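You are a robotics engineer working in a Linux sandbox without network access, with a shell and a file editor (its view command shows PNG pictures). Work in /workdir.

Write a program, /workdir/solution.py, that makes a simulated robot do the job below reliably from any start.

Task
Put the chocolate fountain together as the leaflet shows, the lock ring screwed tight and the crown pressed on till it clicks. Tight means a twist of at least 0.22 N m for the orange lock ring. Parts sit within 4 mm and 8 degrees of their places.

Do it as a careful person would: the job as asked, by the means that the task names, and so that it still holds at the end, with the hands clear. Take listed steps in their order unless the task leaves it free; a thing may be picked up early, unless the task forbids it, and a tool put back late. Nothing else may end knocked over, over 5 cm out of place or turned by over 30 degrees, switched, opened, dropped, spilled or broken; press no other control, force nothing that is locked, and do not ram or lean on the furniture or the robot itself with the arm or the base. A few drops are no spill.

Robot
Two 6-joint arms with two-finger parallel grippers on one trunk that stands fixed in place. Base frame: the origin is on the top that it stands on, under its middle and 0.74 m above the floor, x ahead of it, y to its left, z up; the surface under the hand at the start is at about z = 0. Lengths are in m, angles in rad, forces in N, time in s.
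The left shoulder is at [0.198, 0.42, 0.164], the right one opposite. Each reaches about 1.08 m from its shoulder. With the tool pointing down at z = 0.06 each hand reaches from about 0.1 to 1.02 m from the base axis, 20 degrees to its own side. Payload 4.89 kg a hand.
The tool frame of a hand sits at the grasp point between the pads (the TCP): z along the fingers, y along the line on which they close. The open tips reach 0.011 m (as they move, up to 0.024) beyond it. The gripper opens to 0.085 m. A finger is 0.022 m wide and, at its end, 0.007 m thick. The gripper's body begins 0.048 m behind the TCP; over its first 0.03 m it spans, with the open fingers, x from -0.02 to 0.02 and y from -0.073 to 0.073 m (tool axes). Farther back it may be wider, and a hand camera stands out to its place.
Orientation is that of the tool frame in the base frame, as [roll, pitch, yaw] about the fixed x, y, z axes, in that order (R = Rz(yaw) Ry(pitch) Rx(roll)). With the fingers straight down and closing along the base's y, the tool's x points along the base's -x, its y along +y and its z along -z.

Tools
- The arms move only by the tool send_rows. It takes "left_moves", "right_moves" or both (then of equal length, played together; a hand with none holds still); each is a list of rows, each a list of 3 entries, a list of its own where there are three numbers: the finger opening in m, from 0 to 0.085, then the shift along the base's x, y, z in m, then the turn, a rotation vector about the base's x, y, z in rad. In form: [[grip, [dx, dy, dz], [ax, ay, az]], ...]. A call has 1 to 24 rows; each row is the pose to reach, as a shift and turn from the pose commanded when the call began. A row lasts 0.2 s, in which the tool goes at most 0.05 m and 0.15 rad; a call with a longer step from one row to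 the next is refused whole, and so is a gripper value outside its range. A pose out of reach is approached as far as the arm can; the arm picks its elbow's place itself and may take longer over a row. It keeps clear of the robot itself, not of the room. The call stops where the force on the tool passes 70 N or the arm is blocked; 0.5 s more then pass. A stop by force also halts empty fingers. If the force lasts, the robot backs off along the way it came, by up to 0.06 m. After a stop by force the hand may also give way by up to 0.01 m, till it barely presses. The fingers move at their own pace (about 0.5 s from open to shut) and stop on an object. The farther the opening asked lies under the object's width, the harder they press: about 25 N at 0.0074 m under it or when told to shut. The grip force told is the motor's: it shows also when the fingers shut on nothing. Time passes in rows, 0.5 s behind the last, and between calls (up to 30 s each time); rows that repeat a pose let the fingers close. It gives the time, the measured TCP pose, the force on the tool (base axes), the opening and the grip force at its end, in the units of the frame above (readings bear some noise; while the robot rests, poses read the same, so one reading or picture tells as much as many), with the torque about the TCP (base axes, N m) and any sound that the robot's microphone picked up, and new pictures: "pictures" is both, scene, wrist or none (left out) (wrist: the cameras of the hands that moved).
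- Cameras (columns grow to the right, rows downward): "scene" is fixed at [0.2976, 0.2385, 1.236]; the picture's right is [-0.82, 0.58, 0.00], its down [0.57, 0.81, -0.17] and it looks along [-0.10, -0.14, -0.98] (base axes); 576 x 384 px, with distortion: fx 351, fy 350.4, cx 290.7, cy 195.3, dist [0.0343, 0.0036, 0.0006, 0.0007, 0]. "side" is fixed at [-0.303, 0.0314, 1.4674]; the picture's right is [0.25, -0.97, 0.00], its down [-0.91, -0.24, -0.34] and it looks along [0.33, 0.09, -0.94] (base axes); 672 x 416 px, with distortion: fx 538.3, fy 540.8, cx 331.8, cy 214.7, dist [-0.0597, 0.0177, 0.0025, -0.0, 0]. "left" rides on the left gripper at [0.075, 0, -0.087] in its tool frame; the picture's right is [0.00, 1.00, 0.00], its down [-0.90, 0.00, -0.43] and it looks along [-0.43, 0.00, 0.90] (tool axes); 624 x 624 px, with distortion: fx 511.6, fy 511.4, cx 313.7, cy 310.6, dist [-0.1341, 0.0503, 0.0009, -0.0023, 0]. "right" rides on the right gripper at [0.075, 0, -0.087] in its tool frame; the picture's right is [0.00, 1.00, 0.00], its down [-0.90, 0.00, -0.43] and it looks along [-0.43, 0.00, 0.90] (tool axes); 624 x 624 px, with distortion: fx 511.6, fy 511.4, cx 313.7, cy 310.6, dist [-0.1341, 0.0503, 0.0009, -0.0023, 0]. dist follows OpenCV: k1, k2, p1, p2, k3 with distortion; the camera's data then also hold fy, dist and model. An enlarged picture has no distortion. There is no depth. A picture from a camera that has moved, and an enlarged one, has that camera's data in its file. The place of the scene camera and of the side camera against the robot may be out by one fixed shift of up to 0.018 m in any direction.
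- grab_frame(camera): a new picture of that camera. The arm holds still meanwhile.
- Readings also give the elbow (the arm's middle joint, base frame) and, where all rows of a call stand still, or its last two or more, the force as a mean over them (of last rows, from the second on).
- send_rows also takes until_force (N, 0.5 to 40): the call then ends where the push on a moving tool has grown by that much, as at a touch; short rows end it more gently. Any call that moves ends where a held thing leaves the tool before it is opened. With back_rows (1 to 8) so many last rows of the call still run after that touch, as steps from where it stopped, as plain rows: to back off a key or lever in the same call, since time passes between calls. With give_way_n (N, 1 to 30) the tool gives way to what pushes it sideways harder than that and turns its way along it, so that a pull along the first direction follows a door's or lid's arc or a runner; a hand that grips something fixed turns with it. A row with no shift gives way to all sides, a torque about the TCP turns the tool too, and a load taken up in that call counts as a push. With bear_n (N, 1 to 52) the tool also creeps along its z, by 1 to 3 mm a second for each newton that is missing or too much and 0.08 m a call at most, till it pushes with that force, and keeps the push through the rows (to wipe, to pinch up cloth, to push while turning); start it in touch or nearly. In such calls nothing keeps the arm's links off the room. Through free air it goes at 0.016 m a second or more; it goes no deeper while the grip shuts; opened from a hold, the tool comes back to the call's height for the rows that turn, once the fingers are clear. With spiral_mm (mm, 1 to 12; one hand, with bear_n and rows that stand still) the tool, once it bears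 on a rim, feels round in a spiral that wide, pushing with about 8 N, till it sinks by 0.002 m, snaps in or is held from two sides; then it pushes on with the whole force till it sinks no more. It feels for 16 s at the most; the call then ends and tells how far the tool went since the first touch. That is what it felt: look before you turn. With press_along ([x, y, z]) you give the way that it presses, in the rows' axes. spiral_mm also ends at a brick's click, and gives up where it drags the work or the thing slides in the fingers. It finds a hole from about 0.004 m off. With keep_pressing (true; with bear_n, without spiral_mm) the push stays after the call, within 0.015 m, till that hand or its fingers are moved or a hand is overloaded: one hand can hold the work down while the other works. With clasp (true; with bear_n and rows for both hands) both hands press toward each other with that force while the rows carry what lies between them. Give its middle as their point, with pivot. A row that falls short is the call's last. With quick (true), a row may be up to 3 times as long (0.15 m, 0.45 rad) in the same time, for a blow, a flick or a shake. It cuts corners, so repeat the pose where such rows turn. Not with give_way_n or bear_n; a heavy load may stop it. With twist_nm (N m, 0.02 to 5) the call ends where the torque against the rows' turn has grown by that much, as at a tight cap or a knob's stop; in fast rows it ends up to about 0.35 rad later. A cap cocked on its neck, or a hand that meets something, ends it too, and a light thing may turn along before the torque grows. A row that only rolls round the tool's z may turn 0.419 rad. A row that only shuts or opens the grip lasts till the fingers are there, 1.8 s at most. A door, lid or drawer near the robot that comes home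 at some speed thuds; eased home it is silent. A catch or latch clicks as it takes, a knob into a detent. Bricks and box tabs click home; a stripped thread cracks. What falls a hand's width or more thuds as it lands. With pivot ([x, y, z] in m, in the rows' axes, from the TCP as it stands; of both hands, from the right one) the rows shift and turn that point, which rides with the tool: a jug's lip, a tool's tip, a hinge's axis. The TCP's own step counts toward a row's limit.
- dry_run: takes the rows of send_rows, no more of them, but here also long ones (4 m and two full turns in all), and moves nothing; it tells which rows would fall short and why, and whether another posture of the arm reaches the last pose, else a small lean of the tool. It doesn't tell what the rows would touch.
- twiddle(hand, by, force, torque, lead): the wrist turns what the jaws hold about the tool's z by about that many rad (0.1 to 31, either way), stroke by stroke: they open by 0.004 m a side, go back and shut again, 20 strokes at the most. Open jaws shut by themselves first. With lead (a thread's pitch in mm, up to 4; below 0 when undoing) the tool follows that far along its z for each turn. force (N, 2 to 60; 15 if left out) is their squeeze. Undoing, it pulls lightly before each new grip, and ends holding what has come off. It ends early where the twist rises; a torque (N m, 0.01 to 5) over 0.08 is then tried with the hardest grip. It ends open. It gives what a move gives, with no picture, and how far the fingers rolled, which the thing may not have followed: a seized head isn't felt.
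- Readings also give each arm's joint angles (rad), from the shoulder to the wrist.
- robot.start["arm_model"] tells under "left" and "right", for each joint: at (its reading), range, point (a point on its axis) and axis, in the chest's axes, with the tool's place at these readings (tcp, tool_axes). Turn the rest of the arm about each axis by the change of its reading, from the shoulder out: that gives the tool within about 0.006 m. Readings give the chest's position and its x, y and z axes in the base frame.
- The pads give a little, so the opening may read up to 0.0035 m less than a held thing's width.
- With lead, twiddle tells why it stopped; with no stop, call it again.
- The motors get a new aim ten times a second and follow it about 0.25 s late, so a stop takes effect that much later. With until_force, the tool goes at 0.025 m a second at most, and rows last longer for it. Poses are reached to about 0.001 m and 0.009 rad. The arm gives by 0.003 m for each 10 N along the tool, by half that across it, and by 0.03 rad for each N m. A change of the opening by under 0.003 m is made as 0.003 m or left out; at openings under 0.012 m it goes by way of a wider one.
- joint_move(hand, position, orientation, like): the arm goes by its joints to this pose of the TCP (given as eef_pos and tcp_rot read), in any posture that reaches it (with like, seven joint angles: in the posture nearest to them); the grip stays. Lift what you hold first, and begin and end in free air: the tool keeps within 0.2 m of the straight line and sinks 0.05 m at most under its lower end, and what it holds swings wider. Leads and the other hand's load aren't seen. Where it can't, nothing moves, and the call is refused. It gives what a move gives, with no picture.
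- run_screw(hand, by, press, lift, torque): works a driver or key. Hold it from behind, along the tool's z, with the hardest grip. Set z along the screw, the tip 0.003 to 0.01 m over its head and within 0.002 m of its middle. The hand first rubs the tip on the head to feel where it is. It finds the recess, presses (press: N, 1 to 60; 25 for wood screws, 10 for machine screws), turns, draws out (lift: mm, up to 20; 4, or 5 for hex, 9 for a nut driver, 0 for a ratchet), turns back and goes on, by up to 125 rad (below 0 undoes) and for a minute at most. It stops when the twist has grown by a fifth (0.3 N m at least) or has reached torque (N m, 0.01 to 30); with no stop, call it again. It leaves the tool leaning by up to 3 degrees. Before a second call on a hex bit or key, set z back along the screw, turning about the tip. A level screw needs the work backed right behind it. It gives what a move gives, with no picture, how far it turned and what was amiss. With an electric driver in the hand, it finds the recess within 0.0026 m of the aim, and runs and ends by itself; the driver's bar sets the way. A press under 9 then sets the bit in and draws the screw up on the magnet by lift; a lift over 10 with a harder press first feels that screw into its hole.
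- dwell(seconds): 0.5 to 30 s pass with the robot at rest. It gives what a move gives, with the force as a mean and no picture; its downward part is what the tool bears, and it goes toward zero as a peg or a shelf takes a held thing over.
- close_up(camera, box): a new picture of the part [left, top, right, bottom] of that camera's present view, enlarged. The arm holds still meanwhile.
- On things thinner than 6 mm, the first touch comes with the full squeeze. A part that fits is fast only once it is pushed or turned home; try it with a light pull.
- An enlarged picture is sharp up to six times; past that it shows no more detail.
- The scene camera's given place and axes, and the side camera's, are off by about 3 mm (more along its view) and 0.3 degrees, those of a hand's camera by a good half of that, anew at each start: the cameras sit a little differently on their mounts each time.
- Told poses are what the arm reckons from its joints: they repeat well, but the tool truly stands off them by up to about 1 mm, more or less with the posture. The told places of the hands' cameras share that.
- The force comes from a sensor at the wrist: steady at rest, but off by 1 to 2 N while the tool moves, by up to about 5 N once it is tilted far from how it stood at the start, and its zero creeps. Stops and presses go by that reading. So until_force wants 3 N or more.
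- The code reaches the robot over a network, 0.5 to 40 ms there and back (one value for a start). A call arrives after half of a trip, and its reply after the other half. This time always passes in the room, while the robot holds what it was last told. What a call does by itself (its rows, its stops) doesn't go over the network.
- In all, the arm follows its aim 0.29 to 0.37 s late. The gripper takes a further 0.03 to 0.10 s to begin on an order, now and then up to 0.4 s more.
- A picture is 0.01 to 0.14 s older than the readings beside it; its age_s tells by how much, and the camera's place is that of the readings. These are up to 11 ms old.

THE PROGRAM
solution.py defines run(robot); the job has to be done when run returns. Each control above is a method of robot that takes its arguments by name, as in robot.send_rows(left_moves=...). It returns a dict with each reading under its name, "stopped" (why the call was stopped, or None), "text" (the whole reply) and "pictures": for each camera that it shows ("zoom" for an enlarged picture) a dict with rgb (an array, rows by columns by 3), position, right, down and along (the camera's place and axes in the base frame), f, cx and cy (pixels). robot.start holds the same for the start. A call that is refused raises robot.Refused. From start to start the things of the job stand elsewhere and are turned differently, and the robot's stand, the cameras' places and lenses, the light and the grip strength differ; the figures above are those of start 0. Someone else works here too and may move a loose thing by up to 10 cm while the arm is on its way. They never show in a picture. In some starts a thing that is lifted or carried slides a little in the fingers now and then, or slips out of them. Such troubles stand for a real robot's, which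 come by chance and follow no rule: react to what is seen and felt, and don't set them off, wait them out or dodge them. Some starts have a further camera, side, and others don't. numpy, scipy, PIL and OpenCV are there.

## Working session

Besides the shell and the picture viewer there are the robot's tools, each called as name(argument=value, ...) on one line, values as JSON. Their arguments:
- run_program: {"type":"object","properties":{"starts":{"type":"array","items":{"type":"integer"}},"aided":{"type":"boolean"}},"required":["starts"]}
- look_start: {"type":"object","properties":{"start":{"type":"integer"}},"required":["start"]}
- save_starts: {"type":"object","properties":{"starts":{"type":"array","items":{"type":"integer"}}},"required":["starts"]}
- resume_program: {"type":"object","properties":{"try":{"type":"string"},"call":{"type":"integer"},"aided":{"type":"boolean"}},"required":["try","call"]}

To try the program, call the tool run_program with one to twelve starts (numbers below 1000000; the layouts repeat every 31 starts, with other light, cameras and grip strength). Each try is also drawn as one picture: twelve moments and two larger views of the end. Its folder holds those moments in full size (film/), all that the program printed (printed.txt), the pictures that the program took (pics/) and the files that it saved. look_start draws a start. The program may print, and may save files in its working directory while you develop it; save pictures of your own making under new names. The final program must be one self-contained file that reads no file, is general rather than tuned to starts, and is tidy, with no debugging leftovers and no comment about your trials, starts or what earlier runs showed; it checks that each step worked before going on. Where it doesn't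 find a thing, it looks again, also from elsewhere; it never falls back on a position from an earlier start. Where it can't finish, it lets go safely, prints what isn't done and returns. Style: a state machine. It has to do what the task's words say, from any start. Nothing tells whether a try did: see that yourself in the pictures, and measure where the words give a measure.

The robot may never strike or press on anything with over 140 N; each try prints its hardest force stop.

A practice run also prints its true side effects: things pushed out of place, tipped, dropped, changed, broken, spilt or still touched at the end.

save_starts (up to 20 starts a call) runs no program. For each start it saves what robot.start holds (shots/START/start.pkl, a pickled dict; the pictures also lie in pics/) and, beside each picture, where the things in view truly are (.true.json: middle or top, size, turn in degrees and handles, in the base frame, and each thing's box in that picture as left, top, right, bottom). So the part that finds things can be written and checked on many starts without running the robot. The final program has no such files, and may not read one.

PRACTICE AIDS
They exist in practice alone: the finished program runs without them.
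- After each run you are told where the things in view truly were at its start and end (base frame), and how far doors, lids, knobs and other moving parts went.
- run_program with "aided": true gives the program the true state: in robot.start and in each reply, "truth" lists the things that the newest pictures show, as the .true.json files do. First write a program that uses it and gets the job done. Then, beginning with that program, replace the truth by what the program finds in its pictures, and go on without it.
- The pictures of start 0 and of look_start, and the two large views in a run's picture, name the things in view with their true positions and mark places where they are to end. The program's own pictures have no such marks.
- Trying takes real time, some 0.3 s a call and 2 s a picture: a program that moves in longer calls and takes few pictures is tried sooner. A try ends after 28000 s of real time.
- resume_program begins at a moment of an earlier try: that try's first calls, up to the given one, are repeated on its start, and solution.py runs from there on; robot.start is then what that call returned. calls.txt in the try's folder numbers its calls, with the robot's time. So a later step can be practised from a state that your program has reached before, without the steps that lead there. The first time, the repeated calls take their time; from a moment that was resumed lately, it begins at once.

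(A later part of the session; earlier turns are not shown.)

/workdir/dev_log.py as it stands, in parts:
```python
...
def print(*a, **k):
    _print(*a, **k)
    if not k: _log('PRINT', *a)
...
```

```bash
cd /workdir; cat src/80_assembly.py; cat dev_log.py; cat lg.sh; cat show.py; cat t_plan.py; cat t_aug.py
```

```text
# ------------------------------------------------------------------------------------------- the state machine

THREAD_START = 0.083        # the lock ring's foot rests here before it is screwed down
THREAD_PITCH_MM = 3.0
TIGHT = (0.35, 0.28)        # N m, well over the twist that the task asks for; the second if the fingers slip


class Assembly:
    """The job. Each state is a method that does one step, checks it and returns the next state."""

    SETBACKS = 10           # so many are put up with for each part

    def __init__(self, robot):
        self.robot = robot
        self.shop = Workplace(robot)
        self.part, self.arm, self.plan = BASIN, self.shop.arms[0], None
        self.setbacks, self.jams = Counter(), Counter()
        self.last_seen = None               # the pose in which the part was seen or held last
        self.secured = False                # whether the part has been screwed tight or has clicked
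        self.auger_lean = np.zeros(3)       # how far the top of the fitted auger stands off the axis

    def run(self):
        state = self.survey
        while state is not None:
            state = self.attempt(state)
            if state is not None and self.setbacks[self.part] > self.SETBACKS:
                state = self.give_up()

    def attempt(self, state):
        try:
            return state()
        except (Setback, self.robot.Refused) as setback:
            self.note(setback)
            return self.recover

    def note(self, setback):
        print(f"{self.part.name}: {setback}")
        self.setbacks[self.part] += 1

    # Finding and taking a part

    def survey(self):
        self.shop.park_both()
        Search(self.shop).run(self.shop.table.work_area, views=4)
        return self.choose

    def choose(self):
        shop = self.shop
        if len(shop.fitted) == len(LEAFLET_ORDER):
            return self.finish
        self.part = LEAFLET_ORDER[len(shop.fitted)]
        if self.part not in shop.places or BASE not in shop.places:
            return self.survey
        self.plan = next_plan(shop)
        self.part = self.plan.grip.part
        self.take_over(self.plan.arm)
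        return self.approach

    def take_over(self, arm):
        self.shop.park(self.shop.other(arm))
        self.arm = arm
        if not arm.calibrated:
            calibrate(self.shop, arm)

    def approach(self):
        """Go over the part and measure where it is now."""
        self.arm.grip = self.plan.grip.opening
        self.shop.travel(self.arm, [self.plan.tool.raised(HOVER)])
        self.measure_part(tolerance=0.014)
        return self.reach

    def measure_part(self, tolerance):
        """Look at the part below the hand and aim the grip anew."""
        shop, part, plan = self.shop, self.part, self.plan
        before = self.last_seen = shop.places.pop(part)
        view = shop.look(self.arm)
        match = measure_fitted(shop, view, part) if before.p[2] > ON_FOUNTAIN else view.locate_resting(part, before)
        if match.merit < FOUND:
            raise Setback("it is not where it was")
        shop.places[part] = match.pose
        aim = plan.tool
        plan.tool = min(plan.grip.tool_poses(match.pose), key=lambda tool: length(rotvec_of(tool.R @ aim.R.T)))
        if length(plan.tool.p - aim.p) > tolerance:
            raise Setback("it has moved")

    def reach(self):
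        """Lower the open fingers round the part, and see that it is still there."""
        arm, plan = self.arm, self.plan
        arm.move([plan.tool.raised(0.06), plan.tool.raised(0.032)], 0.5)
        if arm.feel(plan.tool, 0.025, 5):
            raise Setback("the fingers touched something on their way down")
        self.measure_part(tolerance=0.004)
        return self.grasp

    def grasp(self):
        shop, arm, part, plan = self.shop, self.arm, self.part, self.plan
        arm.set_grip(0.0)
        if abs(arm.opening - plan.grip.width) > 0.004:
            raise Setback(f"the fingers shut to {arm.opening / MM:.0f} mm")
        place = self.last_seen = shop.places.pop(part)
        meant = plan.grip.hold.pose
        arm.hold = Hold(part, meant.shifted([1, 0, 1] * (arm.pose.inward(plan.tool.outward(meant.p)) - meant.p)))
        rise = max(HOVER, part.mouth + 0.02 - place.p[2]) if place.p[2] > ON_FOUNTAIN else HOVER
        above = arm.pose.raised(rise)
        arm.move([arm.pose.raised(0.035)], 0.2)
        arm.move([above], 0.5)
        return self.carry if plan.spot is None else self.set_down

    def check_hold(self):
        arm = self.arm
        match = measure_hold(arm)
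        if match.edges < 0.4 or not arm.grips(self.plan.grip.width):
            raise Setback("it can't be made out in the hand")
        arm.hold.pose = arm.pose.relate(match.pose)

    def let_go(self, top):
        """Open the fingers and rise till they are clear above a height."""
        arm = self.arm
        arm.set_grip(self.plan.grip.opening)
        arm.hold = None
        arm.move([arm.pose.raised(max(0.06, top + 0.05 - arm.pose.p[2]))], 0.4)

    def set_down(self):
        """Stand the part on a free spot, to take it anew from there."""
        shop, arm, part, spot = self.shop, self.arm, self.part, self.plan.spot
        poses, costs = Chooser(shop, part).put_costs(arm, arm.hold, spot)
        shop.travel(arm, [pose.raised(HOVER) for pose in arm.handiest(poses, costs)])
        shop.look(arm)
        self.check_hold()
        high, near, down = (arm.hold.tool_for(spot + height * UP, arm.yaw) for height in (0.04, 0.008, -0.003))
        arm.move([high], 0.4)
        if not arm.feel(near, 0.02, 5):
            arm.feel(down, 0.006, 3)
        shop.places[part] = Pose(flat(arm.held_pose.p))
        self.let_go(part.solid.height)
        return self.choose

    # Fitting it

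    def carry(self):
        """Bring the part over the fountain, to where the camera sees most of the fountain past it."""
        shop, arm, part = self.shop, self.arm, self.part
        poses, costs = Chooser(shop, part).put_costs(arm, arm.hold)
        rise = part.mouth + 0.02 - part.seat - arm.hold.shortfall()
        solid, place = stacked(shop.fitted).solid, shop.places[BASE]
        for pose in arm.handiest(poses, costs)[:8]:
            above = pose.raised(rise)
            points = place.outward(solid.outline(place.inward(above.carry(arm.mount).p), 16)[0])
            ahead = np.cross(pose.R[:, 1], UP)
            stands = [above.shifted(way * ahead + side * pose.R[:, 1] + lift * UP)
                      for way in np.arange(-0.1, 0.125, 0.01) for side in (0, -0.04, 0.04) for lift in (0, 0.03)]
            shares = shop.visible_shares(arm, stands, points, np.exp((points[:, 2] - solid.height) / 0.04))
            merits = shares + (shares > 0) - [2 * length(stand.p - above.p) for stand in stands]
            path = shop.path(arm, stands[merits.argmax()])
            if path:
                arm.move(path)
                return self.align
        raise Setback("there is no way to the fountain")

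    def align(self):
        """Measure both the part in the hand and the fountain in one picture, so that its errors cancel."""
        view = self.shop.look(self.arm)
        self.check_hold()
        sight_fountain(self.shop, view)
        return self.insert

    def insert(self):
        """Lower the part along the fountain's axis till it sits."""
        shop, arm, part = self.shop, self.arm, self.part
        yaw, axis = arm.yaw, shop.places[BASE].p
        seat = (THREAD_START if part is RING else part.seat) + arm.hold.shortfall()
        entry = axis + self.auger_lean * (part is COLUMN)

        def at(height, over):
            return arm.hold.tool_for(over + height * UP, yaw)

        arm.move([at(max(arm.held_pose.p[2], part.mouth + 0.012), entry), at(part.mouth + 0.008, entry)], 0.3)
        arm.sounds = ""
        way = [at(part.mouth - 0.012, entry), at(part.mouth - 0.04, axis)] if part is COLUMN else []
        stuck = any(arm.feel(pose, 0.02, 5) for pose in way + [at(seat + 0.005, axis)])
        slack = {RING: 0.004, CROWN: 0.006}.get(part, 0.009)
        if stuck and self.jams[part] and arm.held_pose.p[2] > seat + slack:
            arm.stand(3, bear_n=8, spiral_mm=4, press_along=[0, 0, -1])
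            axis = flat(arm.held_pose.p)
            stuck = arm.held_pose.p[2] > seat + 0.006 and arm.feel(at(seat + 0.005, axis), 0.02, 5)
        if not stuck:
            arm.feel(at(seat - (3 if part is CROWN else 1.2) * MM, axis), 0.006, 12 if part is CROWN else 4)
        short = arm.held_pose.p[2] - seat
        if short > slack:
            self.jams[part] += 1
            raise Setback(f"it stuck {short / MM:.0f} mm above its seat")
        self.secured = part is CROWN and "snap" in arm.sounds
        self.last_seen = arm.held_pose
        self.let_go(max(part.mouth, seat + part.solid.height))
        return self.inspect

    def upright_over_fountain(self, height, opening):
        """Bring a hand that points straight down over the fountain: the one with more room to turn there."""
        shop = self.shop
        poses = [Pose(shop.places[BASE].p + height * UP, tool_axes(yaw)) for yaw in YAWS]
        shop.choose_berths()
        room = {}
        for arm in shop.arms:
            planner = shop.planner(arm, [BASE], opening=opening, other_parked=True)
            joints = arm.kinematics.solve_poses(poses)
            room[arm] = np.where(planner.barred(arm.joints, joints), -1.0, np.minimum(planner.clearance(joints), 0.01))
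        self.take_over(max(shop.arms, key=lambda arm: np.maximum(room[arm], -0.03).mean() + 0.002 * (arm is self.arm)))
        arm = self.arm
        arm.grip = opening
        wrist = np.abs(arm.kinematics.solve_poses(poses)[:, 5])
        shop.travel(arm, [poses[i].raised(0.06) for i in np.argsort(wrist) if room[arm][i] > 0])

    def turn_ring(self, way, torque):
        """Screw the lock ring down (way 1) or up (way -1). Tells why the turning ended."""
        shop = self.shop
        grip = Grip.standing(RING, 0.0)
        self.upright_over_fountain(THREAD_START + grip.tool.p[2], grip.opening)
        arm = self.arm
        view = shop.look(arm)
        sight_fountain(shop, view)
        ring = measure_fitted(shop, view, RING)
        if ring.merit < FOUND:
            raise Setback("it is not on the neck")
        tool = Pose(shop.places[BASE].p + (ring.pose.p[2] + grip.tool.p[2]) * UP, tool_axes(arm.yaw))
        arm.move([tool.raised(0.02)], 0.4)
        if arm.feel(tool, 0.02, 6):
            raise Setback("the fingers touched something on their way down")
        arm.reply = self.robot.twiddle(hand=arm.name, by=20 * way, force=25, torque=torque, lead=THREAD_PITCH_MM * way)
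        stopped = arm.reply["stopped"] or "no stop was felt"
        self.let_go(RING.mouth)
        return stopped

    def tighten(self):
        stopped = self.turn_ring(1, TIGHT[self.jams["thread"] > 1])
        self.secured = "rose to the torque asked for" in stopped
        if not self.secured:
            self.jams["thread"] += 1
            raise Setback(f"it is not tight: {stopped}")
        return self.inspect

    def loosen(self):
        """Back off a ring that has gone tight above its seat, to start it anew."""
        self.note("it is tight above its seat")
        self.turn_ring(-1, 2 * TIGHT[0])
        self.secured = False
        return self.inspect

    def press(self):
        """Push the crown home with the fingertips on its rim."""
        opening = 2 * (CROWN.solid.radius - 4.5 * MM)
        height = CROWN.seat + CROWN.solid.height + fingertip(opening)
        self.upright_over_fountain(height, opening)
        arm = self.arm
        sight_fountain(self.shop, self.shop.look(arm))
        tool = Pose(self.shop.places[BASE].p + height * UP, tool_axes(arm.yaw))
        arm.move([tool.raised(0.015)], 0.3)
        pushed_home = arm.feel(tool.raised(-0.02), 0.008, 35)
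        arm.move([tool.raised(0.06)], 0.4)
        self.secured = "snap" in arm.sounds or pushed_home
        if not self.secured:
            raise Setback("it was not under the fingertips")
        return self.inspect

    def inspect(self):
        """See from the side whether the part sits in its place."""
        shop, part = self.shop, self.part
        astray = None
        for view in side_views(shop, self.arm, part):
            match = measure_fitted(shop, view, part)
            if match.merit < FOUND:
                continue
            rise = match.pose.p[2] - part.seat
            if part is RING and not self.secured and match.pose.p[2] < THREAD_START + 0.003:
                return self.tighten
            if part is CROWN and not self.secured and match.pose.lean < 0.2:
                return self.press
            if abs(rise) < 0.003 and match.pose.lean < (0.125 if part is AUGER else 0.08):
                print(f"{part.name}: fitted, {rise / MM:+.1f} mm and {np.degrees(match.pose.lean):.1f} degrees off its seat")
                if part is AUGER:
                    self.auger_lean = flat(match.pose.axis) * part.solid.height
                shop.fitted.append(part)
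                self.secured, self.last_seen = False, None
                return self.choose
            astray = match.pose
        if astray is None:
            self.note("it is not on the fountain")
            return self.search
        if part is RING and self.secured:
            return self.loosen
        shop.places[part], self.secured = astray, False
        raise Setback("it does not sit in its place")

    # Setbacks and endings

    def search(self):
        """Look for a part that is missing, first round where it was last."""
        table = self.shop.table
        near = length(table.points - flat(self.last_seen.p)) < 0.14 + self.part.solid.radius
        Search(self.shop).run(near + 0.02 * table.work_area, views=1)
        return self.choose

    def recover(self):
        """Get the hand clear after a setback, and pick the job up again."""
        shop, arm, part = self.shop, self.arm, self.part
        if arm.hold is not None and arm.grips(self.plan.grip.width):
            arm.move([arm.pose.raised(max(part.mouth + 0.02 - arm.held_pose.p[2], 0.01))], 0.3)
            return self.carry if self.plan.spot is None else self.set_down
        if arm.hold is not None:
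            self.last_seen, arm.hold = arm.held_pose, None
        if self.plan is not None:
            arm.set_grip(max(arm.grip, self.plan.grip.opening))
        if arm.pose.p[2] < 0.3:
            arm.move([arm.pose.raised(HOVER)], 0.4)
        if part in shop.places or BASE not in shop.places or self.last_seen is None:
            return self.choose
        return self.inspect if length(flat(self.last_seen.p - shop.places[BASE].p)) < 0.11 else self.search

    def finish(self):
        shop = self.shop
        whole = any(sight_fountain(shop, view) for view in side_views(shop, self.arm, MEDIUM_TIER))
        shop.park_both()
        print("The fountain is put together." if whole else "All parts are on, but the fountain does not look as it should.")

    def give_up(self):
        """Put down what is held, get the hands clear, and tell what is not done."""
        for step in (self.recover, self.put_back, self.put_down_here, self.shop.park_both):
            self.attempt(step)
        left = [part.name for part in LEAFLET_ORDER if part not in self.shop.fitted]
        print("Not done: " + (", ".join(left) or "the last look at the fountain"))

    def put_back(self):
        if self.arm.hold is not None:
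            origin, spots = self.last_seen, Chooser(self.shop, self.part).free_spots()
            stood_loose = origin.lean < 1 and origin.p[2] < ON_FOUNTAIN
            self.plan.spot = origin.p if stood_loose or not len(spots) else spots[0]
            self.set_down()

    def put_down_here(self):
        arm = self.arm
        if arm.hold is not None:
            arm.feel(arm.pose.raised(-arm.held_pose.p[2]), 0.02, 4)
            self.let_go(arm.held_pose.p[2] + self.part.solid.height)


def run(robot):
    Assembly(robot).run()


# ======== dev hooks
import time as _time, pickle as _pickle, traceback as _tb
np.set_printoptions(suppress=True)
_LOG = open('log.txt', 'w')
def _log(*a): print(*a, file=_LOG, flush=True)
_print = print
def print(*a, **k):
    _print(*a, **k)
    if not k: _log('PRINT', *a)
_NAMES={'fountain base':'base','fountain basin':'basin','orange lock ring':'lock ring','white auger':'auger','fountain column':'column','large tier':'large tier','medium tier':'medium tier','small tier':'small tier','purple crown':'crown'}
class Logged:
    def __init__(s, robot):
        s._r = robot; s.start = robot.start; s.Refused = robot.Refused; s.n = 0; s.truth = {}; s.t = 0
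    def __getattr__(s, name):
        f = getattr(s._r, name)
        def call(**kw):
            o = f(**kw); s.n += 1; s.t = o.get('time', s.t)
            h = kw.get('hand') or ('left' if 'left_moves' in kw else 'right')
            rows = kw.get(h + '_moves')
            odd = {k: v for k, v in o.items() if k not in ('text', 'pictures', 'truth', 'time', 'stopped') and not k.startswith(('left_', 'right_', 'chest', 'stopped')) and 'joints allow' not in k and 'hardest press' not in k}
            opts = {k: v for k, v in kw.items() if not k.endswith('_moves')}
            line = f"  {s.n} t={o.get('time')} {'' if rows else name} {h[0]}{len(rows) if rows else ''} {[round(rows[-1][0]*1000), [round(x*1000,1) for x in rows[-1][1]]] if rows else ''} {opts or ''}"
            if h + '_eef_pos' in o:
                line += f" -> {[round(x*1000,1) for x in o[h+'_eef_pos']]} {o[h+'_tcp_rot']} F{o[h+'_ft_force']} M{o[h+'_moment']} w{o[h+'_grip_width']} g{o[h+'_grip_force']}"
            _log(line.replace(', ', ','), str(o.get('stopped') or '')[:110], odd or '')
            if any('lean' in k or 'ram' in k for k in odd): _print('!!', s.n, odd)
            if any('reach' in k or 'short' in k or 'lean' in k for k in odd): _log('   !!', s.n, odd, o.get(h + '_joint angles'))
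            if o.get('truth') and o.get('pictures'): s.truth = {_NAMES.get(t['name'], t['name']): t for t in o['truth']}
            return o
        return call
_R = [None]; _FITS = []
def _wrap_state(name):
    f = getattr(Assembly, name)
    def g(self):
        c0 = _time.process_time()
        extra = ''
        if name == 'approach': extra = f"{self.plan.arm.name} tilt {np.degrees(np.arctan2(self.plan.grip.tool.axis[0], -self.plan.grip.tool.axis[2])):.0f} gap {self.plan.grip.gap} at {self.plan.tool.p.round(3)} spot {self.plan.spot}"
        _log(f'== {name} {self.part.name} t={_R[0].t} call={_R[0].n} cpu={c0:.0f}', extra)
        return f(self)
    g.__name__ = name
    setattr(Assembly, name, g)
for _n in 'survey choose approach reach grasp set_down carry align insert tighten press inspect recover finish give_up search loosen'.split():
    if hasattr(Assembly, _n): _wrap_state(_n)
_locate = View.locate
def _locate2(self, solid, colour, poses, *a, **k):
    import sys
    m = _locate(self, solid, colour, poses, *a, **k)
    who = sys._getframe(1).f_code.co_name; who2 = sys._getframe(2).f_code.co_name
    if 'collect' in (who2, sys._getframe(3).f_code.co_name, sys._getframe(4).f_code.co_name): return m
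    name = next((p.name for p in LEAFLET_ORDER if p.solid is solid), 'fountain')
    mid = m.pose.outward(solid.height / 2 * UP); t = _R[0].truth.get('base' if name == 'fountain' else name)
    ref = poses[0]
    err = '' if t is None else f"true_err {(((m.pose.p if name == 'fountain' else mid) - np.array(t['centre']) * [1, 1, name != 'fountain']) * 1000).round(1)} tilt {t['tilt']}"
    _log(f"   fit#{len(_FITS)} {who} {name} e={m.edges:.2f} c={m.colour:.2f} d={m.doubt * 1000:.2f} p={(m.pose.p * 1000).round(1)} moved={((m.pose.p - ref.p) * 1000).round(1)} lean={np.degrees(m.pose.lean):.1f}", err)
    _FITS.append(dict(who=who, name=name, profiles=solid.profiles, colour=colour, pose=(m.pose.p, m.pose.R), first=(poses[0].p, poses[0].R), camera=(self.camera.p, self.camera.R),
        lens=dict(f=self.lens.focal[0], fy=self.lens.focal[1], cx=self.lens.centre[0], cy=self.lens.centre[1], dist=self.lens.distortion),
        jpg=cv2.imencode('.jpg', self.rgb, [cv2.IMWRITE_JPEG_QUALITY, 97])[1], clear=np.packbits(self.clear), truth=t, call=_R[0].n))
    return m
View.locate = _locate2
_run_search = Search.run
def _run_search2(self, *a, **k):
    try: _run_search(self, *a, **k)
    finally: _log('   places', {p.name: (q.p * 1000).round().astype(int).tolist() for p, q in self.shop.places.items()}, 'leaflet', self.shop.leaflet and (self.shop.leaflet.p.round(2), self.shop.leaflet.R[:2, 0].round(2)), 'bounds', self.shop.bounds.round(2).tolist())
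Search.run = _run_search2
_cal = calibrate
def calibrate(shop, arm):
    m0 = arm.mount; _cal(shop, arm); d = m0.relate(arm.mount)
    _log('   calibrated', arm.name, (d.p * 1000).round(2), (rotvec_of(d.R) * 1000).round(1), (arm.mount.p * 1000).round(1), 'base', (shop.places[BASE].p * 1000).round(1))
_run = run
def run(robot):
    _R[0] = Logged(robot)
    try: _run(_R[0])
    except Exception: _log(_tb.format_exc()); raise
    finally:
        _log(f'== end t={_R[0].t} calls={_R[0].n} cpu={_time.process_time():.0f}'); _pickle.dump(_FITS, open('fits.pkl', 'wb'))
#!/bin/bash
# lg.sh run 'state regex' : raw calls within matching states
awk -v pat="$2" '/^==/{on=($0~pat)} on' runs/$1/log.txt | sed -E "s/\{'until_force': ([0-9]+)\}/uf\1/; s/the force on the tool changed by as much as was asked.*/TOUCH/; s/\{'pictures': 'wrist'\}/PIC/" | cut -c1-${3:-190}
"""show.py run:idx ... -> m.png overlays of logged fits"""
from dev import *;load('60')
def getfit(run,i,_c={}):
    if run not in _c: _c[run]=pickle.load(open(f'runs/{run}/fits.pkl','rb'))
    f=_c[run][i];rgb=cv2.imdecode(f['jpg'],1)
    return f,View(Lens(dict(f['lens'],rgb=rgb)),Pose(*f['camera']),rgb,np.unpackbits(f['clear']).reshape(624,624)>0)
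def draw(v,solid,pose,size=420,crop=True,label=''):
    im=v.rgb.copy();im[~v.clear]=im[~v.clear]*[.7,.7,1.]
    px=v.project(v._outline(solid,pose,4)[0]);ok=px[(px>0).all(1)&(px<624).all(1)]
    if crop and len(ok):
        c=(ok.max(0)+ok.min(0))/2;r=int(min(312,np.ptp(ok,axis=0).max()/2+25));x0,y0=np.clip(c-r,0,624-2*r).astype(int)
    else: r=312;x0=y0=0
    k=size/(2*r);im=cv2.resize(im[y0:y0+2*r,x0:x0+2*r],(size,size),interpolation=cv2.INTER_CUBIC)
    for p in (px-[x0,y0]+.5)*k-.5:
        if 0<=p[0]<size-1 and 0<=p[1]<size-1: im[int(p[1]+.5),int(p[0]+.5):int(p[0]+2.5)]=(255,0,0)
    cv2.putText(im,label,(3,14),0,.45,(255,255,0));return im
def sheet(ims,n=3):
    while len(ims)%n and len(ims)>n: ims.append(0*ims[0])
    cv2.imwrite('m.png',np.vstack([np.hstack(ims[i:i+n]) for i in range(0,len(ims),n)])[...,::-1])
if __name__=='__main__':
    ims=[]
    for a in sys.argv[1:]:
        run,i=a.split(':');f,v=getfit(run,int(i.rstrip('f')));ims.append(draw(v,Solid(f['profiles']),Pose(*f['pose']),crop=i[-1]!='f',label=a))
    sheet(ims)
"""plans for every part of every layout, from the truth; argv: [m<seed>] layouts  (m: the target is moved 4-10 cm before it is taken)"""
from dev import *;load('60')
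import fake
from multiprocessing import Pool
P={p.name:p for p in LEAFLET_ORDER}
A=pickle.load(open('allT.pkl','rb'))
def shop_for(k):
    T=A[k];f=fake.Fake(k,Kinematics);w=Workplace(f);w.table.bare[:]=True
    for n,t in T.items():
        if n in NAMES:
            p=P[NAMES[n]];c=np.array([*t['centre'][:2],0])
            w.places[p]=Pose(c+t['foot_top_z'][0]*UP) if not t['tilt'] else p.solid.lying(np.array([.44,-.9,0])).shifted(c)
    if k==17:w.places[RING]=Pose(np.array([.129,.564,0]))
    l=T['leaflet'];R=turn(np.radians(l['yaw']+90)*UP);w.leaflet=Pose(np.array([*l['centre'][:2],0])-R@[.0965,0,0],R)
    for n in ('drying block','milk pan','leaflet'):
        if n not in T: continue
        t=T[n];q=Pose(np.array([*t['centre'][:2],0]),turn(np.radians(t['yaw'])*UP)).inward(w.table.points)
        w.table.bare&=~((abs(q[...,0])<t['size'][0]/2)&(abs(q[...,1])<t['size'][1]/2))
    w.bounds=np.array([[-1,-.75],[.78,.84]])
    return w
def displace(w,part,rng):
    if part is AUGER or w.places[part].p[2]>0.003 or w.places[part].lean>1: return
    for _ in range(100):
        a=rng.uniform(0,6.3);p=w.places[part].p+rng.uniform(.04,.1)*np.array([np.cos(a),np.sin(a),0]);r=part.solid.radius
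        posts=np.vstack([w.posts([part]),[[.06,.42,.08,0],[.06,-.42,.08,0],[0,0,.06,0]]])
        if (length(posts[:,:2]-p[:2])-posts[:,2]).min()>r+.015 and p[0]>0 and -.55<p[1]<.7 and w.table.at(w.table.bare,p+(r+.015)*circle(12)).all():
            w.places[part]=Pose(p);return
def one(job):
    k,seed=job
    w=shop_for(k);line=f'{k:2d}';t0=time.time();rng=np.random.default_rng([k,seed or 0]);moved=set()
    for a in w.arms+w.arms[:1]: w.choose_berths();w.park(a)
    while len(w.fitted)<9:
        turn_of=LEAFLET_ORDER[len(w.fitted)]
        if seed and turn_of not in moved: displace(w,turn_of,rng);moved.add(turn_of)
        try: plan=next_plan(w)
        except Setback as e: line+=f' | {turn_of.name[:3]} NONE {w.places[turn_of].p[:2].round(3)}';w.places.pop(turn_of);w.fitted.append(turn_of);continue
        part=plan.grip.part;c=Chooser(w,part)
        a=plan.arm;a.calibrated=True;w.park(w.other(a));a.set_grip(plan.grip.opening);w.travel(a,[plan.tool.raised(HOVER)])
        cost=c.take_costs(a,plan.grip,w.places[part])[1].min();del w.places[part];a.hold=plan.grip.hold
        poses,costs=c.put_costs(a,a.hold,plan.spot);o=np.argsort(costs);up=HOVER if plan.spot is not None else part.mouth+.02-poses[0].carry(a.hold.pose).p[2]
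        a.set_grip(plan.grip.width);w.travel(a,[poses[i].raised(up) for i in o if costs[i]<9]);a.hold=None
        tilt=np.degrees(np.arctan2(plan.grip.tool.axis[0],-plan.grip.tool.axis[2]))
        b=np.degrees(w.berths[w.other(a)][0])
        line+=f' | {part.name[:3]} {a.name[0]}{tilt:+3.0f}'+(f' {cost:.1f}/{costs.min():.1f}' if cost+costs.min()>.9 else '')+(f' b{b:.0f}' if abs(b+50)>1 else '')+('' if plan.spot is None else f' via {plan.spot[:2].round(2)}')
        if plan.spot is None: w.fitted.append(part)
        else: w.places[part]=Pose(plan.spot)
    if not seed or 'NONE' in line or 'via' in line or os.environ.get('V'): print(line,f'{time.time()-t0:.0f}s',seed or '',flush=True)
def safe(job):
    try: one(job)
    except Exception as e:
        import traceback;print(job,'EXC',traceback.format_exc()[-400:])
if __name__=='__main__':
    seeds=[int(a[1:]) for a in sys.argv[1:] if a[0]=='m'] or [None]
    Pool(2).map(safe,[(k,s) for s in seeds for k in [int(a) for a in sys.argv[1:] if a[0]!='m'] or range(31)],1)
from show import *
runs=['018_start1','018_start10','018_start18','018_start21','018_start29']
V={'old':[(0, 0), (4, 0), (4, 24), (7.8, 26), (7.8, 126), (5, 129), (5, 151), (0, 151)],
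'cone':[(0, 0), (4, 0), (4, 25), (7.8, 35), (7.8, 121), (5, 129), (5, 151), (0, 151)],
'cone75':[(0, 0), (4, 0), (4, 25), (7.5, 35), (7.5, 121), (5, 129), (5, 151), (0, 151)],
'step30':[(0, 0), (4, 0), (4, 29), (7.6, 31), (7.6, 121), (5, 129), (5, 151), (0, 151)]}
for nm,pr in V.items():
  S=Solid([np.array(pr,float)*MM]);print(nm)
  for r in runs:
    F=pickle.load(open(f'runs/{r}/fits.pkl','rb'))
    I=[i for i,f in enumerate(F) if f['who']=='measure_hold' and f['name']=='auger'][::2]
    for i in I:
        f,v=getfit(r,i);pose=Pose(*f['first']);cam=v.camera
        y=cam.R[:,0]; z=cam.R@[0,-.43,.9]; z=unit(z-y*(z@y)); x=np.cross(y,z)
        pads=pose.outward(.14*UP)
        shifts,turns=np.array([x,z,.15*y])*MM,np.array([.015*y,.003*np.cross(y,pose.axis)])
        u=v.locate(S,'white',[pose],.4*shifts,.4*turns,.14,reach=.7*MM)
        angles=np.arange(0,.3,1.2*MM/.151);poses=[Pose(pads+s@(pose.p-pads),s@pose.R) for s in [turn(a*y) for a in np.r_[angles,-angles[1:]]]]
        m=v.locate(S,'white',poses,3*shifts,3*turns,.14,reach=.01)
        print(' ',r,i,f['truth']['tilt'],*[f"| e={k.edges:.2f} d={k.doubt*1000:.1f} {((k.pose.outward(.0755*UP)-f['truth']['centre'])*1000).round(1)} {np.degrees(k.pose.lean):.1f}" for k in (u,m)])
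```

```bash
cd /workdir; ls runs | tail -60 | tr '\n' ' '; cat > stats.py <<'E'
import re,sys,glob,numpy as np,collections
rows=[]
for f in sorted(sum((glob.glob(f'runs/{p}*/log.txt') for p in sys.argv[1:]),[])):
    st=''
    for l in open(f):
        if l.startswith('=='): st=l.split()[1]
        m=re.match(r'\s+fit#(\d+) (\S+) (.+?) e=(\S+) c=(\S+) d=(\S+) .*lean=(\S+)(?: true_err \[(.*?)\])?',l)
        if m:
            err=np.linalg.norm([float(x) for x in m[8].split()]) if m[8] else -1
            rows.append((f.split('/')[1],int(m[1]),st,m[2],m[3],float(m[4]),float(m[5]),float(m[6]),err))
g=collections.defaultdict(list)
for r in rows: g[r[2],r[3],r[4]].append(r)
for k in sorted(g):
    good=[r for r in g[k] if 0<=r[8]<3];bad=[r for r in g[k] if r[8]>=3 or r[8]<0]
    s=f'{k[0]:9s}{k[1]:16s}{k[2]:12s}'
    if good: s+=f' ok n={len(good):3d} e>={min(r[5] for r in good):.2f} med {np.median([r[5] for r in good]):.2f} m>={min(r[5]+r[6]/2 for r in good):.2f} err95 {np.percentile([r[8] for r in good],95):.1f}'
    if bad:
        b=max(bad,key=lambda r:r[5]);s+=f' | bad n={len(bad)} e<={b[5]:.2f} (c={b[6]:.2f} err={b[8]:.0f} {b[0]}:{b[1]})'
    print(s)
E
python stats.py 018 019 020
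```

```text
003_start0 004_start9 005_start9 006_start15 007_start15 008_start15 009_start15 010_start9 013_start0 014_start0 015_start1 015_start7 016_start62 016_start65 016_start66 016_start72 016_start74 016_start79 016_start80 016_start83 016_start86 016_start88 016_start89 016_start91 017_start15 018_start1 018_start10 018_start18 018_start21 018_start26 018_start29 019_start29 020_start124 020_start127 020_start132 020_start134 020_start135 020_start140 020_start141 020_start148 020_start151 020_start154 020_start26 020_start29 align    match_fountain  fountain     ok n= 73 e>=0.36 med 0.76 m>=0.52 err95 1.7 | bad n=7 e<=0.45 (c=0.35 err=3 020_start154:42)
align    measure_hold    auger        ok n= 21 e>=0.49 med 0.75 m>=0.51 err95 2.8 | bad n=13 e<=0.80 (c=0.19 err=4 018_start29:24)
align    measure_hold    basin        ok n= 35 e>=0.38 med 0.92 m>=0.27 err95 1.1 | bad n=1 e<=0.46 (c=0.30 err=13 018_start10:7)
align    measure_hold    column       ok n= 28 e>=0.59 med 0.89 m>=0.80 err95 1.3 | bad n=2 e<=0.46 (c=0.44 err=5 018_start1:36)
align    measure_hold    crown        ok n= 57 e>=0.22 med 0.28 m>=0.58 err95 2.8 | bad n=7 e<=0.50 (c=0.62 err=4 020_start29:65)
align    measure_hold    large tier   ok n= 26 e>=0.49 med 0.91 m>=0.98 err95 1.4
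align    measure_hold    lock ring    ok n= 33 e>=0.16 med 0.81 m>=0.55 err95 1.5 | bad n=1 e<=0.28 (c=0.21 err=5 020_start154:14)
align    measure_hold    medium tier  ok n= 24 e>=0.58 med 0.90 m>=0.81 err95 1.7
align    measure_hold    small tier   ok n= 24 e>=0.43 med 0.89 m>=0.68 err95 1.7
align    sight_fountain  fountain     ok n= 43 e>=0.41 med 0.77 m>=0.59 err95 1.2 | bad n=1 e<=0.44 (c=0.45 err=3 018_start29:47)
approach <genexpr>       auger        ok n= 40 e>=0.69 med 0.79 m>=0.99 err95 1.3
approach <genexpr>       basin        ok n= 14 e>=0.91 med 0.93 m>=1.33 err95 1.0
approach <genexpr>       column       ok n=  9 e>=0.83 med 0.88 m>=1.05 err95 0.9 | bad n=9 e<=0.67 (c=0.61 err=6 020_start148:34)
approach <genexpr>       crown        ok n=  7 e>=0.67 med 0.77 m>=0.97 err95 1.0
approach <genexpr>       large tier   ok n=  9 e>=0.71 med 0.81 m>=1.15 err95 1.1
approach <genexpr>       lock ring    ok n= 14 e>=0.75 med 0.90 m>=1.25 err95 1.2
approach <genexpr>       medium tier  ok n=  8 e>=0.76 med 0.83 m>=1.20 err95 0.9
approach <genexpr>       small tier   ok n=  9 e>=0.36 med 0.79 m>=0.82 err95 1.3
approach locate_resting  auger        ok n=  5 e>=0.72 med 0.77 m>=1.21 err95 1.2
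approach locate_resting  basin        ok n=  7 e>=0.93 med 0.94 m>=1.28 err95 0.9 | bad n=1 e<=0.10 (c=0.20 err=53 018_start29:5)
approach locate_resting  column       ok n=  9 e>=0.79 med 0.88 m>=1.05 err95 1.1 | bad n=3 e<=0.71 (c=0.55 err=6 018_start29:33)
approach locate_resting  crown        ok n=  5 e>=0.73 med 0.77 m>=1.21 err95 0.5
approach locate_resting  large tier   ok n=  5 e>=0.80 med 0.83 m>=1.23 err95 0.9
approach locate_resting  lock ring    ok n=  6 e>=0.86 med 0.93 m>=1.36 err95 0.8
approach locate_resting  medium tier  ok n=  5 e>=0.80 med 0.83 m>=1.26 err95 1.4
approach locate_resting  small tier   ok n=  5 e>=0.61 med 0.87 m>=0.98 err95 1.3
approach measure_fitted  large tier   ok n=  1 e>=0.68 med 0.68 m>=1.18 err95 1.7
choose   calibrate       fountain     ok n= 18 e>=0.72 med 0.80 m>=1.11 err95 2.6 | bad n=21 e<=0.85 (c=0.60 err=4 018_start10:0)
choose   match_fountain  fountain     ok n= 45 e>=0.71 med 0.80 m>=1.03 err95 2.7 | bad n=27 e<=0.86 (c=0.91 err=5 020_start124:2)
finish   match_fountain  fountain     ok n=  5 e>=0.73 med 0.82 m>=1.01 err95 1.1
inspect  measure_fitted  auger        ok n= 17 e>=0.63 med 0.68 m>=0.62 err95 1.7 | bad n=3 e<=0.59 (c=0.18 err=4 018_start21:31)
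inspect  measure_fitted  basin        ok n= 18 e>=0.75 med 0.81 m>=1.10 err95 1.1
inspect  measure_fitted  column       ok n= 15 e>=0.80 med 0.88 m>=0.78 err95 1.7
inspect  measure_fitted  crown        ok n= 11 e>=0.62 med 0.75 m>=0.78 err95 1.6
inspect  measure_fitted  large tier   ok n= 16 e>=0.34 med 0.65 m>=0.62 err95 2.6 | bad n=17 e<=0.58 (c=0.61 err=6 020_start154:45)
inspect  measure_fitted  lock ring    ok n= 35 e>=0.35 med 0.85 m>=0.66 err95 2.3 | bad n=11 e<=0.45 (c=0.43 err=5 020_start154:17)
inspect  measure_fitted  medium tier  ok n= 16 e>=0.44 med 0.71 m>=0.72 err95 2.3 | bad n=2 e<=0.33 (c=0.39 err=6 018_start29:54)
inspect  measure_fitted  small tier   ok n= 15 e>=0.52 med 0.78 m>=0.80 err95 2.1
reach    <genexpr>       auger        ok n= 40 e>=0.63 med 0.70 m>=0.72 err95 1.9
reach    <genexpr>       basin        ok n= 14 e>=0.85 med 0.90 m>=1.22 err95 1.2
reach    <genexpr>       column       ok n=  9 e>=0.79 med 0.87 m>=0.85 err95 1.2 | bad n=9 e<=0.44 (c=0.62 err=6 020_start154:33)
reach    <genexpr>       crown        ok n=  7 e>=0.42 med 0.46 m>=0.85 err95 1.1
reach    <genexpr>       large tier   ok n=  8 e>=0.85 med 0.93 m>=1.32 err95 1.0 | bad n=1 e<=0.16 (c=0.10 err=41 020_start26:35)
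reach    <genexpr>       lock ring    ok n= 14 e>=0.78 med 0.86 m>=1.28 err95 1.1
reach    <genexpr>       medium tier  ok n=  7 e>=0.75 med 0.83 m>=1.14 err95 1.0 | bad n=1 e<=0.17 (c=0.59 err=5 020_start134:45)
reach    <genexpr>       small tier   ok n=  8 e>=0.79 med 0.82 m>=1.20 err95 0.8
reach    locate_resting  auger        ok n=  5 e>=0.60 med 0.65 m>=0.91 err95 2.1
reach    locate_resting  basin        ok n=  6 e>=0.87 med 0.91 m>=1.18 err95 1.0
reach    locate_resting  column       ok n= 10 e>=0.76 med 0.86 m>=0.99 err95 1.3 | bad n=2 e<=0.46 (c=0.42 err=7 018_start21:34)
reach    locate_resting  crown        ok n=  5 e>=0.49 med 0.52 m>=0.94 err95 0.6
reach    locate_resting  large tier   ok n=  5 e>=0.90 med 0.94 m>=1.35 err95 0.9
reach    locate_resting  lock ring    ok n=  5 e>=0.79 med 0.85 m>=1.29 err95 0.9 | bad n=1 e<=0.05 (c=0.00 err=81 018_start26:11)
reach    locate_resting  medium tier  ok n=  5 e>=0.76 med 0.83 m>=1.16 err95 1.2
reach    locate_resting  small tier   ok n=  5 e>=0.75 med 0.83 m>=1.15 err95 1.4
reach    measure_fitted  large tier   | bad n=1 e<=0.31 (c=-0.21 err=16 020_start154:48)
search   <genexpr>       auger        ok n=  9 e>=0.66 med 0.74 m>=0.99 err95 1.8 | bad n=3 e<=0.49 (c=0.38 err=10 020_start151:54)
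search   <genexpr>       large tier   | bad n=2 e<=0.40 (c=0.08 err=320 020_start154:52)
search   locate_resting  auger        | bad n=5 e<=0.24 (c=-0.09 err=95 020_start151:24)
search   locate_resting  column       ok n=  3 e>=0.83 med 0.84 m>=1.07 err95 0.9
set_down measure_hold    column       ok n=  2 e>=0.68 med 0.75 m>=0.98 err95 0.6
set_down measure_hold    crown        ok n=  3 e>=0.23 med 0.25 m>=0.59 err95 2.5 | bad n=1 e<=0.26 (c=0.75 err=3 020_start141:91)
set_down measure_hold    lock ring    ok n=  4 e>=0.85 med 0.88 m>=1.35 err95 0.8
survey   <genexpr>       auger        ok n=  1 e>=0.75 med 0.75 m>=1.02 err95 2.7 | bad n=1 e<=0.73 (c=0.72 err=4 020_start151:0)
survey   <genexpr>       column       ok n=  6 e>=0.83 med 0.86 m>=1.00 err95 2.6 | bad n=6 e<=0.90 (c=0.32 err=7 020_start124:1)
survey   <genexpr>       crown        ok n=  1 e>=0.71 med 0.71 m>=1.13 err95 1.5
survey   locate_resting  auger        ok n=  1 e>=0.71 med 0.71 m>=1.19 err95 0.8
survey   locate_resting  column       ok n=  1 e>=0.87 med 0.87 m>=1.13 err95 1.7
survey   locate_resting  crown        ok n=  1 e>=0.77 med 0.77 m>=1.20 err95 0.6
tighten  calibrate       fountain     ok n=  4 e>=0.77 med 0.81 m>=1.17 err95 1.4
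tighten  match_fountain  fountain     ok n= 12 e>=0.66 med 0.78 m>=1.06 err95 1.2
tighten  measure_fitted  lock ring    ok n= 17 e>=0.78 med 0.85 m>=1.19 err95 1.7
tighten  sight_fountain  fountain     ok n=  5 e>=0.69 med 0.78 m>=1.11 err95 1.1
```

```bash
cd /workdir; grep -h "crown" runs/020_start{135,141,29,134,127}/log.txt | grep -E "fit#|PRINT" | cut -c1-170 | awk 'NR<=60'
```

```text
   fit#77 <genexpr> crown e=0.77 c=0.93 d=0.24 p=[120.7 158.3   0. ] moved=[ 1.5 -0.6  0. ] lean=0.0 true_err [-0.3 -0.7  0. ] tilt 0
   fit#78 <genexpr> crown e=0.42 c=0.95 d=0.19 p=[120.7 158.2   0.1] moved=[ 0.  -0.1  0.1] lean=0.0 true_err [-0.3 -0.8  0.1] tilt 0
   fit#79 measure_hold crown e=0.25 c=0.83 d=0.30 p=[371.3 -33.6 234.6] moved=[ 0.5 -0.5  0.3] lean=0.0 true_err [ 1.3  0.4 -1.4] tilt 5
   fit#80 measure_hold crown e=0.27 c=0.71 d=0.44 p=[370.4 -32.7 238.1] moved=[-0.4  0.4  3.9] lean=0.7 true_err [0.5 1.2 2.1] tilt 5
PRINT crown: it can't be made out in the hand
   fit#81 measure_hold crown e=0.27 c=0.83 d=0.30 p=[371.6 -34.2 234.3] moved=[ 0.4 -0.3  0.3] lean=0.0 true_err [ 0.6 -0.2 -1.7] tilt 5
   fit#82 measure_hold crown e=0.34 c=0.75 d=0.42 p=[371.9 -35.8 234.5] moved=[ 0.6 -2.   0.5] lean=2.5 true_err [ 0.6 -1.4 -1.5] tilt 5
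PRINT crown: it can't be made out in the hand
   fit#83 measure_hold crown e=0.26 c=0.83 d=0.30 p=[371.1 -33.5 234.6] moved=[ 0.4 -0.4  0.3] lean=0.0 true_err [ 1.1  0.5 -1.4] tilt 5
   fit#84 measure_hold crown e=0.27 c=0.71 d=0.43 p=[370.1 -32.7 238. ] moved=[-0.6  0.4  3.8] lean=0.7 true_err [0.2 1.2 2. ] tilt 5
PRINT crown: it can't be made out in the hand
   fit#85 measure_hold crown e=0.31 c=0.86 d=0.30 p=[371.5 -33.8 234.1] moved=[ 0.3 -0.3  0.3] lean=0.0 true_err [ 1.5  0.2 -1.9] tilt 5
   fit#86 measure_hold crown e=0.26 c=0.71 d=0.44 p=[370.5 -33.2 237.7] moved=[-0.6  0.4  3.8] lean=0.8 true_err [0.6 0.7 1.7] tilt 5
PRINT crown: it can't be made out in the hand
   fit#87 measure_hold crown e=0.27 c=0.86 d=0.30 p=[370.9 -33.3 234.1] moved=[ 0.3 -0.3  0.3] lean=0.0 true_err [ 1.   0.7 -1.9] tilt 5
   fit#88 measure_hold crown e=0.30 c=0.78 d=0.47 p=[371.6 -34.8 234. ] moved=[ 1.  -1.9  0.2] lean=2.7 true_err [ 1.3 -0.4 -2. ] tilt 5
PRINT crown: it can't be made out in the hand
   fit#89 measure_hold crown e=0.27 c=0.83 d=0.30 p=[371.3 -33.7 234.6] moved=[ 0.3 -0.3  0.3] lean=0.1 true_err [ 1.3  0.3 -1.4] tilt 5
   fit#90 measure_hold crown e=0.32 c=0.76 d=0.49 p=[372.4 -35.6 233.8] moved=[ 1.5 -2.2 -0.5] lean=3.4 true_err [ 2.  -1.1 -2.2] tilt 5
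PRINT crown: it can't be made out in the hand
   fit#91 measure_hold crown e=0.28 c=0.86 d=0.30 p=[371.3 -33.6 234.4] moved=[ 0.3 -0.3  0.3] lean=0.0 true_err [ 1.3  0.4 -1.6] tilt 5
   fit#92 measure_hold crown e=0.25 c=0.75 d=0.44 p=[370.2 -32.8 238.6] moved=[-0.7  0.4  4.6] lean=0.1 true_err [0.2 1.2 2.6] tilt 5
PRINT crown: it can't be made out in the hand
   fit#93 measure_hold crown e=0.27 c=0.81 d=0.30 p=[371.5 -33.8 234.2] moved=[ 0.3 -0.3  0.3] lean=0.0 true_err [ 1.5  0.2 -1.8] tilt 6
   fit#94 measure_hold crown e=0.28 c=0.71 d=0.42 p=[370.7 -33.  237.7] moved=[-0.5  0.4  3.9] lean=0.8 true_err [0.8 0.9 1.7] tilt 6
PRINT crown: it can't be made out in the hand
   fit#95 measure_hold crown e=0.28 c=0.82 d=0.30 p=[371.2 -33.9 233.9] moved=[ 0.3 -0.3  0.2] lean=0.1 true_err [ 1.2  0.1 -2.1] tilt 6
   fit#96 measure_hold crown e=0.27 c=0.73 d=0.43 p=[370.4 -33.1 237.7] moved=[-0.6  0.4  4. ] lean=0.7 true_err [0.5 0.8 1.7] tilt 6
PRINT crown: it can't be made out in the hand
   fit#97 measure_hold crown e=0.27 c=0.83 d=0.30 p=[371.3 -33.1 234.8] moved=[ 0.4 -0.4  0.3] lean=0.0 true_err [ 1.3 -0.1 -1.2] tilt 6
   fit#98 measure_hold crown e=0.28 c=0.73 d=0.44 p=[370.3 -32.1 239.2] moved=[-0.6  0.6  4.7] lean=0.4 true_err [0.3 0.9 3.2] tilt 6
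PRINT crown: it can't be made out in the hand
   fit#99 measure_hold crown e=0.28 c=0.83 d=0.30 p=[370.8 -33.8 234.5] moved=[ 0.3 -0.3  0.3] lean=0.1 true_err [ 0.8  0.2 -1.5] tilt 6
   fit#100 measure_hold crown e=0.27 c=0.73 d=0.44 p=[369.9 -33.  238.5] moved=[-0.6  0.5  4.2] lean=0.7 true_err [0.1 0.9 2.5] tilt 6
PRINT crown: it can't be made out in the hand
   fit#101 measure_hold crown e=0.25 c=0.72 d=0.31 p=[120.9 158.5  85.7] moved=[ 0.3 -0.3  0.2] lean=0.3 true_err [ 0.9  0.4 -1.3] tilt 6
   fit#102 measure_hold crown e=0.34 c=0.50 d=0.40 p=[119.  159.2  89.2] moved=[-1.6  0.4  3.8] lean=1.9 true_err [-0.7  0.9  2.2] tilt 6
PRINT crown: it can't be made out in the hand
PRINT Not done: crown
   fit#0 <genexpr> crown e=0.71 c=0.84 d=0.33 p=[356.4 549.4   0. ] moved=[-0.3 -1.4  0. ] lean=0.0 true_err [-0.6  1.4  0. ] tilt 0
   fit#66 <genexpr> crown e=0.75 c=0.95 d=0.24 p=[356.3 548.6   0. ] moved=[-0.1 -0.8  0. ] lean=0.0 true_err [-0.7  0.6  0. ] tilt 0
   fit#67 <genexpr> crown e=0.46 c=0.98 d=0.19 p=[356.4 548.6   0.1] moved=[ 0.1 -0.   0.1] lean=0.0 true_err [-0.6  0.6  0.1] tilt 0
   fit#68 measure_hold crown e=0.27 c=0.76 d=0.30 p=[403.4 127.7 233.9] moved=[ 0.4 -0.2  0.3] lean=0.1 true_err [ 0.4  1.7 -1.1] tilt 7
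   fit#69 measure_hold crown e=0.27 c=0.72 d=0.44 p=[402.4 127.9 236.3] moved=[-0.6  0.   2.7] lean=3.9 true_err [-1.2  2.3  1.2] tilt 7
PRINT crown: it can't be made out in the hand
   fit#70 measure_hold crown e=0.31 c=0.79 d=0.29 p=[403.3 126.  234.9] moved=[ 0.4 -0.2  0.4] lean=0.1 true_err [ 0.3  1.1 -1.1] tilt 7
   fit#71 measure_hold crown e=0.31 c=0.73 d=0.45 p=[403.5 126.1 235.8] moved=[ 0.5 -0.2  1.3] lean=0.7 true_err [ 0.4  1.2 -0.2] tilt 7
PRINT crown: it can't be made out in the hand
   fit#72 measure_hold crown e=0.27 c=0.76 d=0.30 p=[403.7 125.9 234.5] moved=[ 0.4 -0.2  0.3] lean=0.1 true_err [ 0.8  0.9 -1.5] tilt 7
   fit#73 measure_hold crown e=0.34 c=0.74 d=0.46 p=[406.9 124.6 231. ] moved=[ 3.5 -1.5 -3.3] lean=4.1 true_err [ 3.2  0.1 -5. ] tilt 7
PRINT crown: it can't be made out in the hand
   fit#74 measure_hold crown e=0.26 c=0.76 d=0.30 p=[403.1 127.6 234.6] moved=[ 0.4 -0.2  0.3] lean=0.3 true_err [ 1.1  1.6 -1.4] tilt 7
   fit#75 measure_hold crown e=0.23 c=0.72 d=0.44 p=[402.5 128.2 236.7] moved=[-0.2  0.3  2.3] lean=4.9 true_err [-0.4  2.7  0.6] tilt 7
PRINT crown: it can't be made out in the hand
   fit#76 measure_hold crown e=0.27 c=0.79 d=0.30 p=[403.2 126.1 234.7] moved=[ 0.4 -0.2  0.4] lean=0.1 true_err [ 1.2  1.2 -1.3] tilt 7
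   fit#77 measure_hold crown e=0.34 c=0.71 d=0.40 p=[404.4 124.3 234.8] moved=[ 1.6 -2.1  0.5] lean=6.7 true_err [ 1.2  0.  -1.2] tilt 7
PRINT crown: it can't be made out in the hand
   fit#78 measure_hold crown e=0.26 c=0.76 d=0.30 p=[403.7 127.  234.9] moved=[ 0.4 -0.2  0.3] lean=0.1 true_err [ 0.7  1.  -1.1] tilt 7
   fit#79 measure_hold crown e=0.28 c=0.71 d=0.46 p=[403.9 126.5 235.8] moved=[ 0.6 -0.7  1.2] lean=1.3 true_err [ 0.7  0.7 -0.2] tilt 7
PRINT crown: it can't be made out in the hand
```

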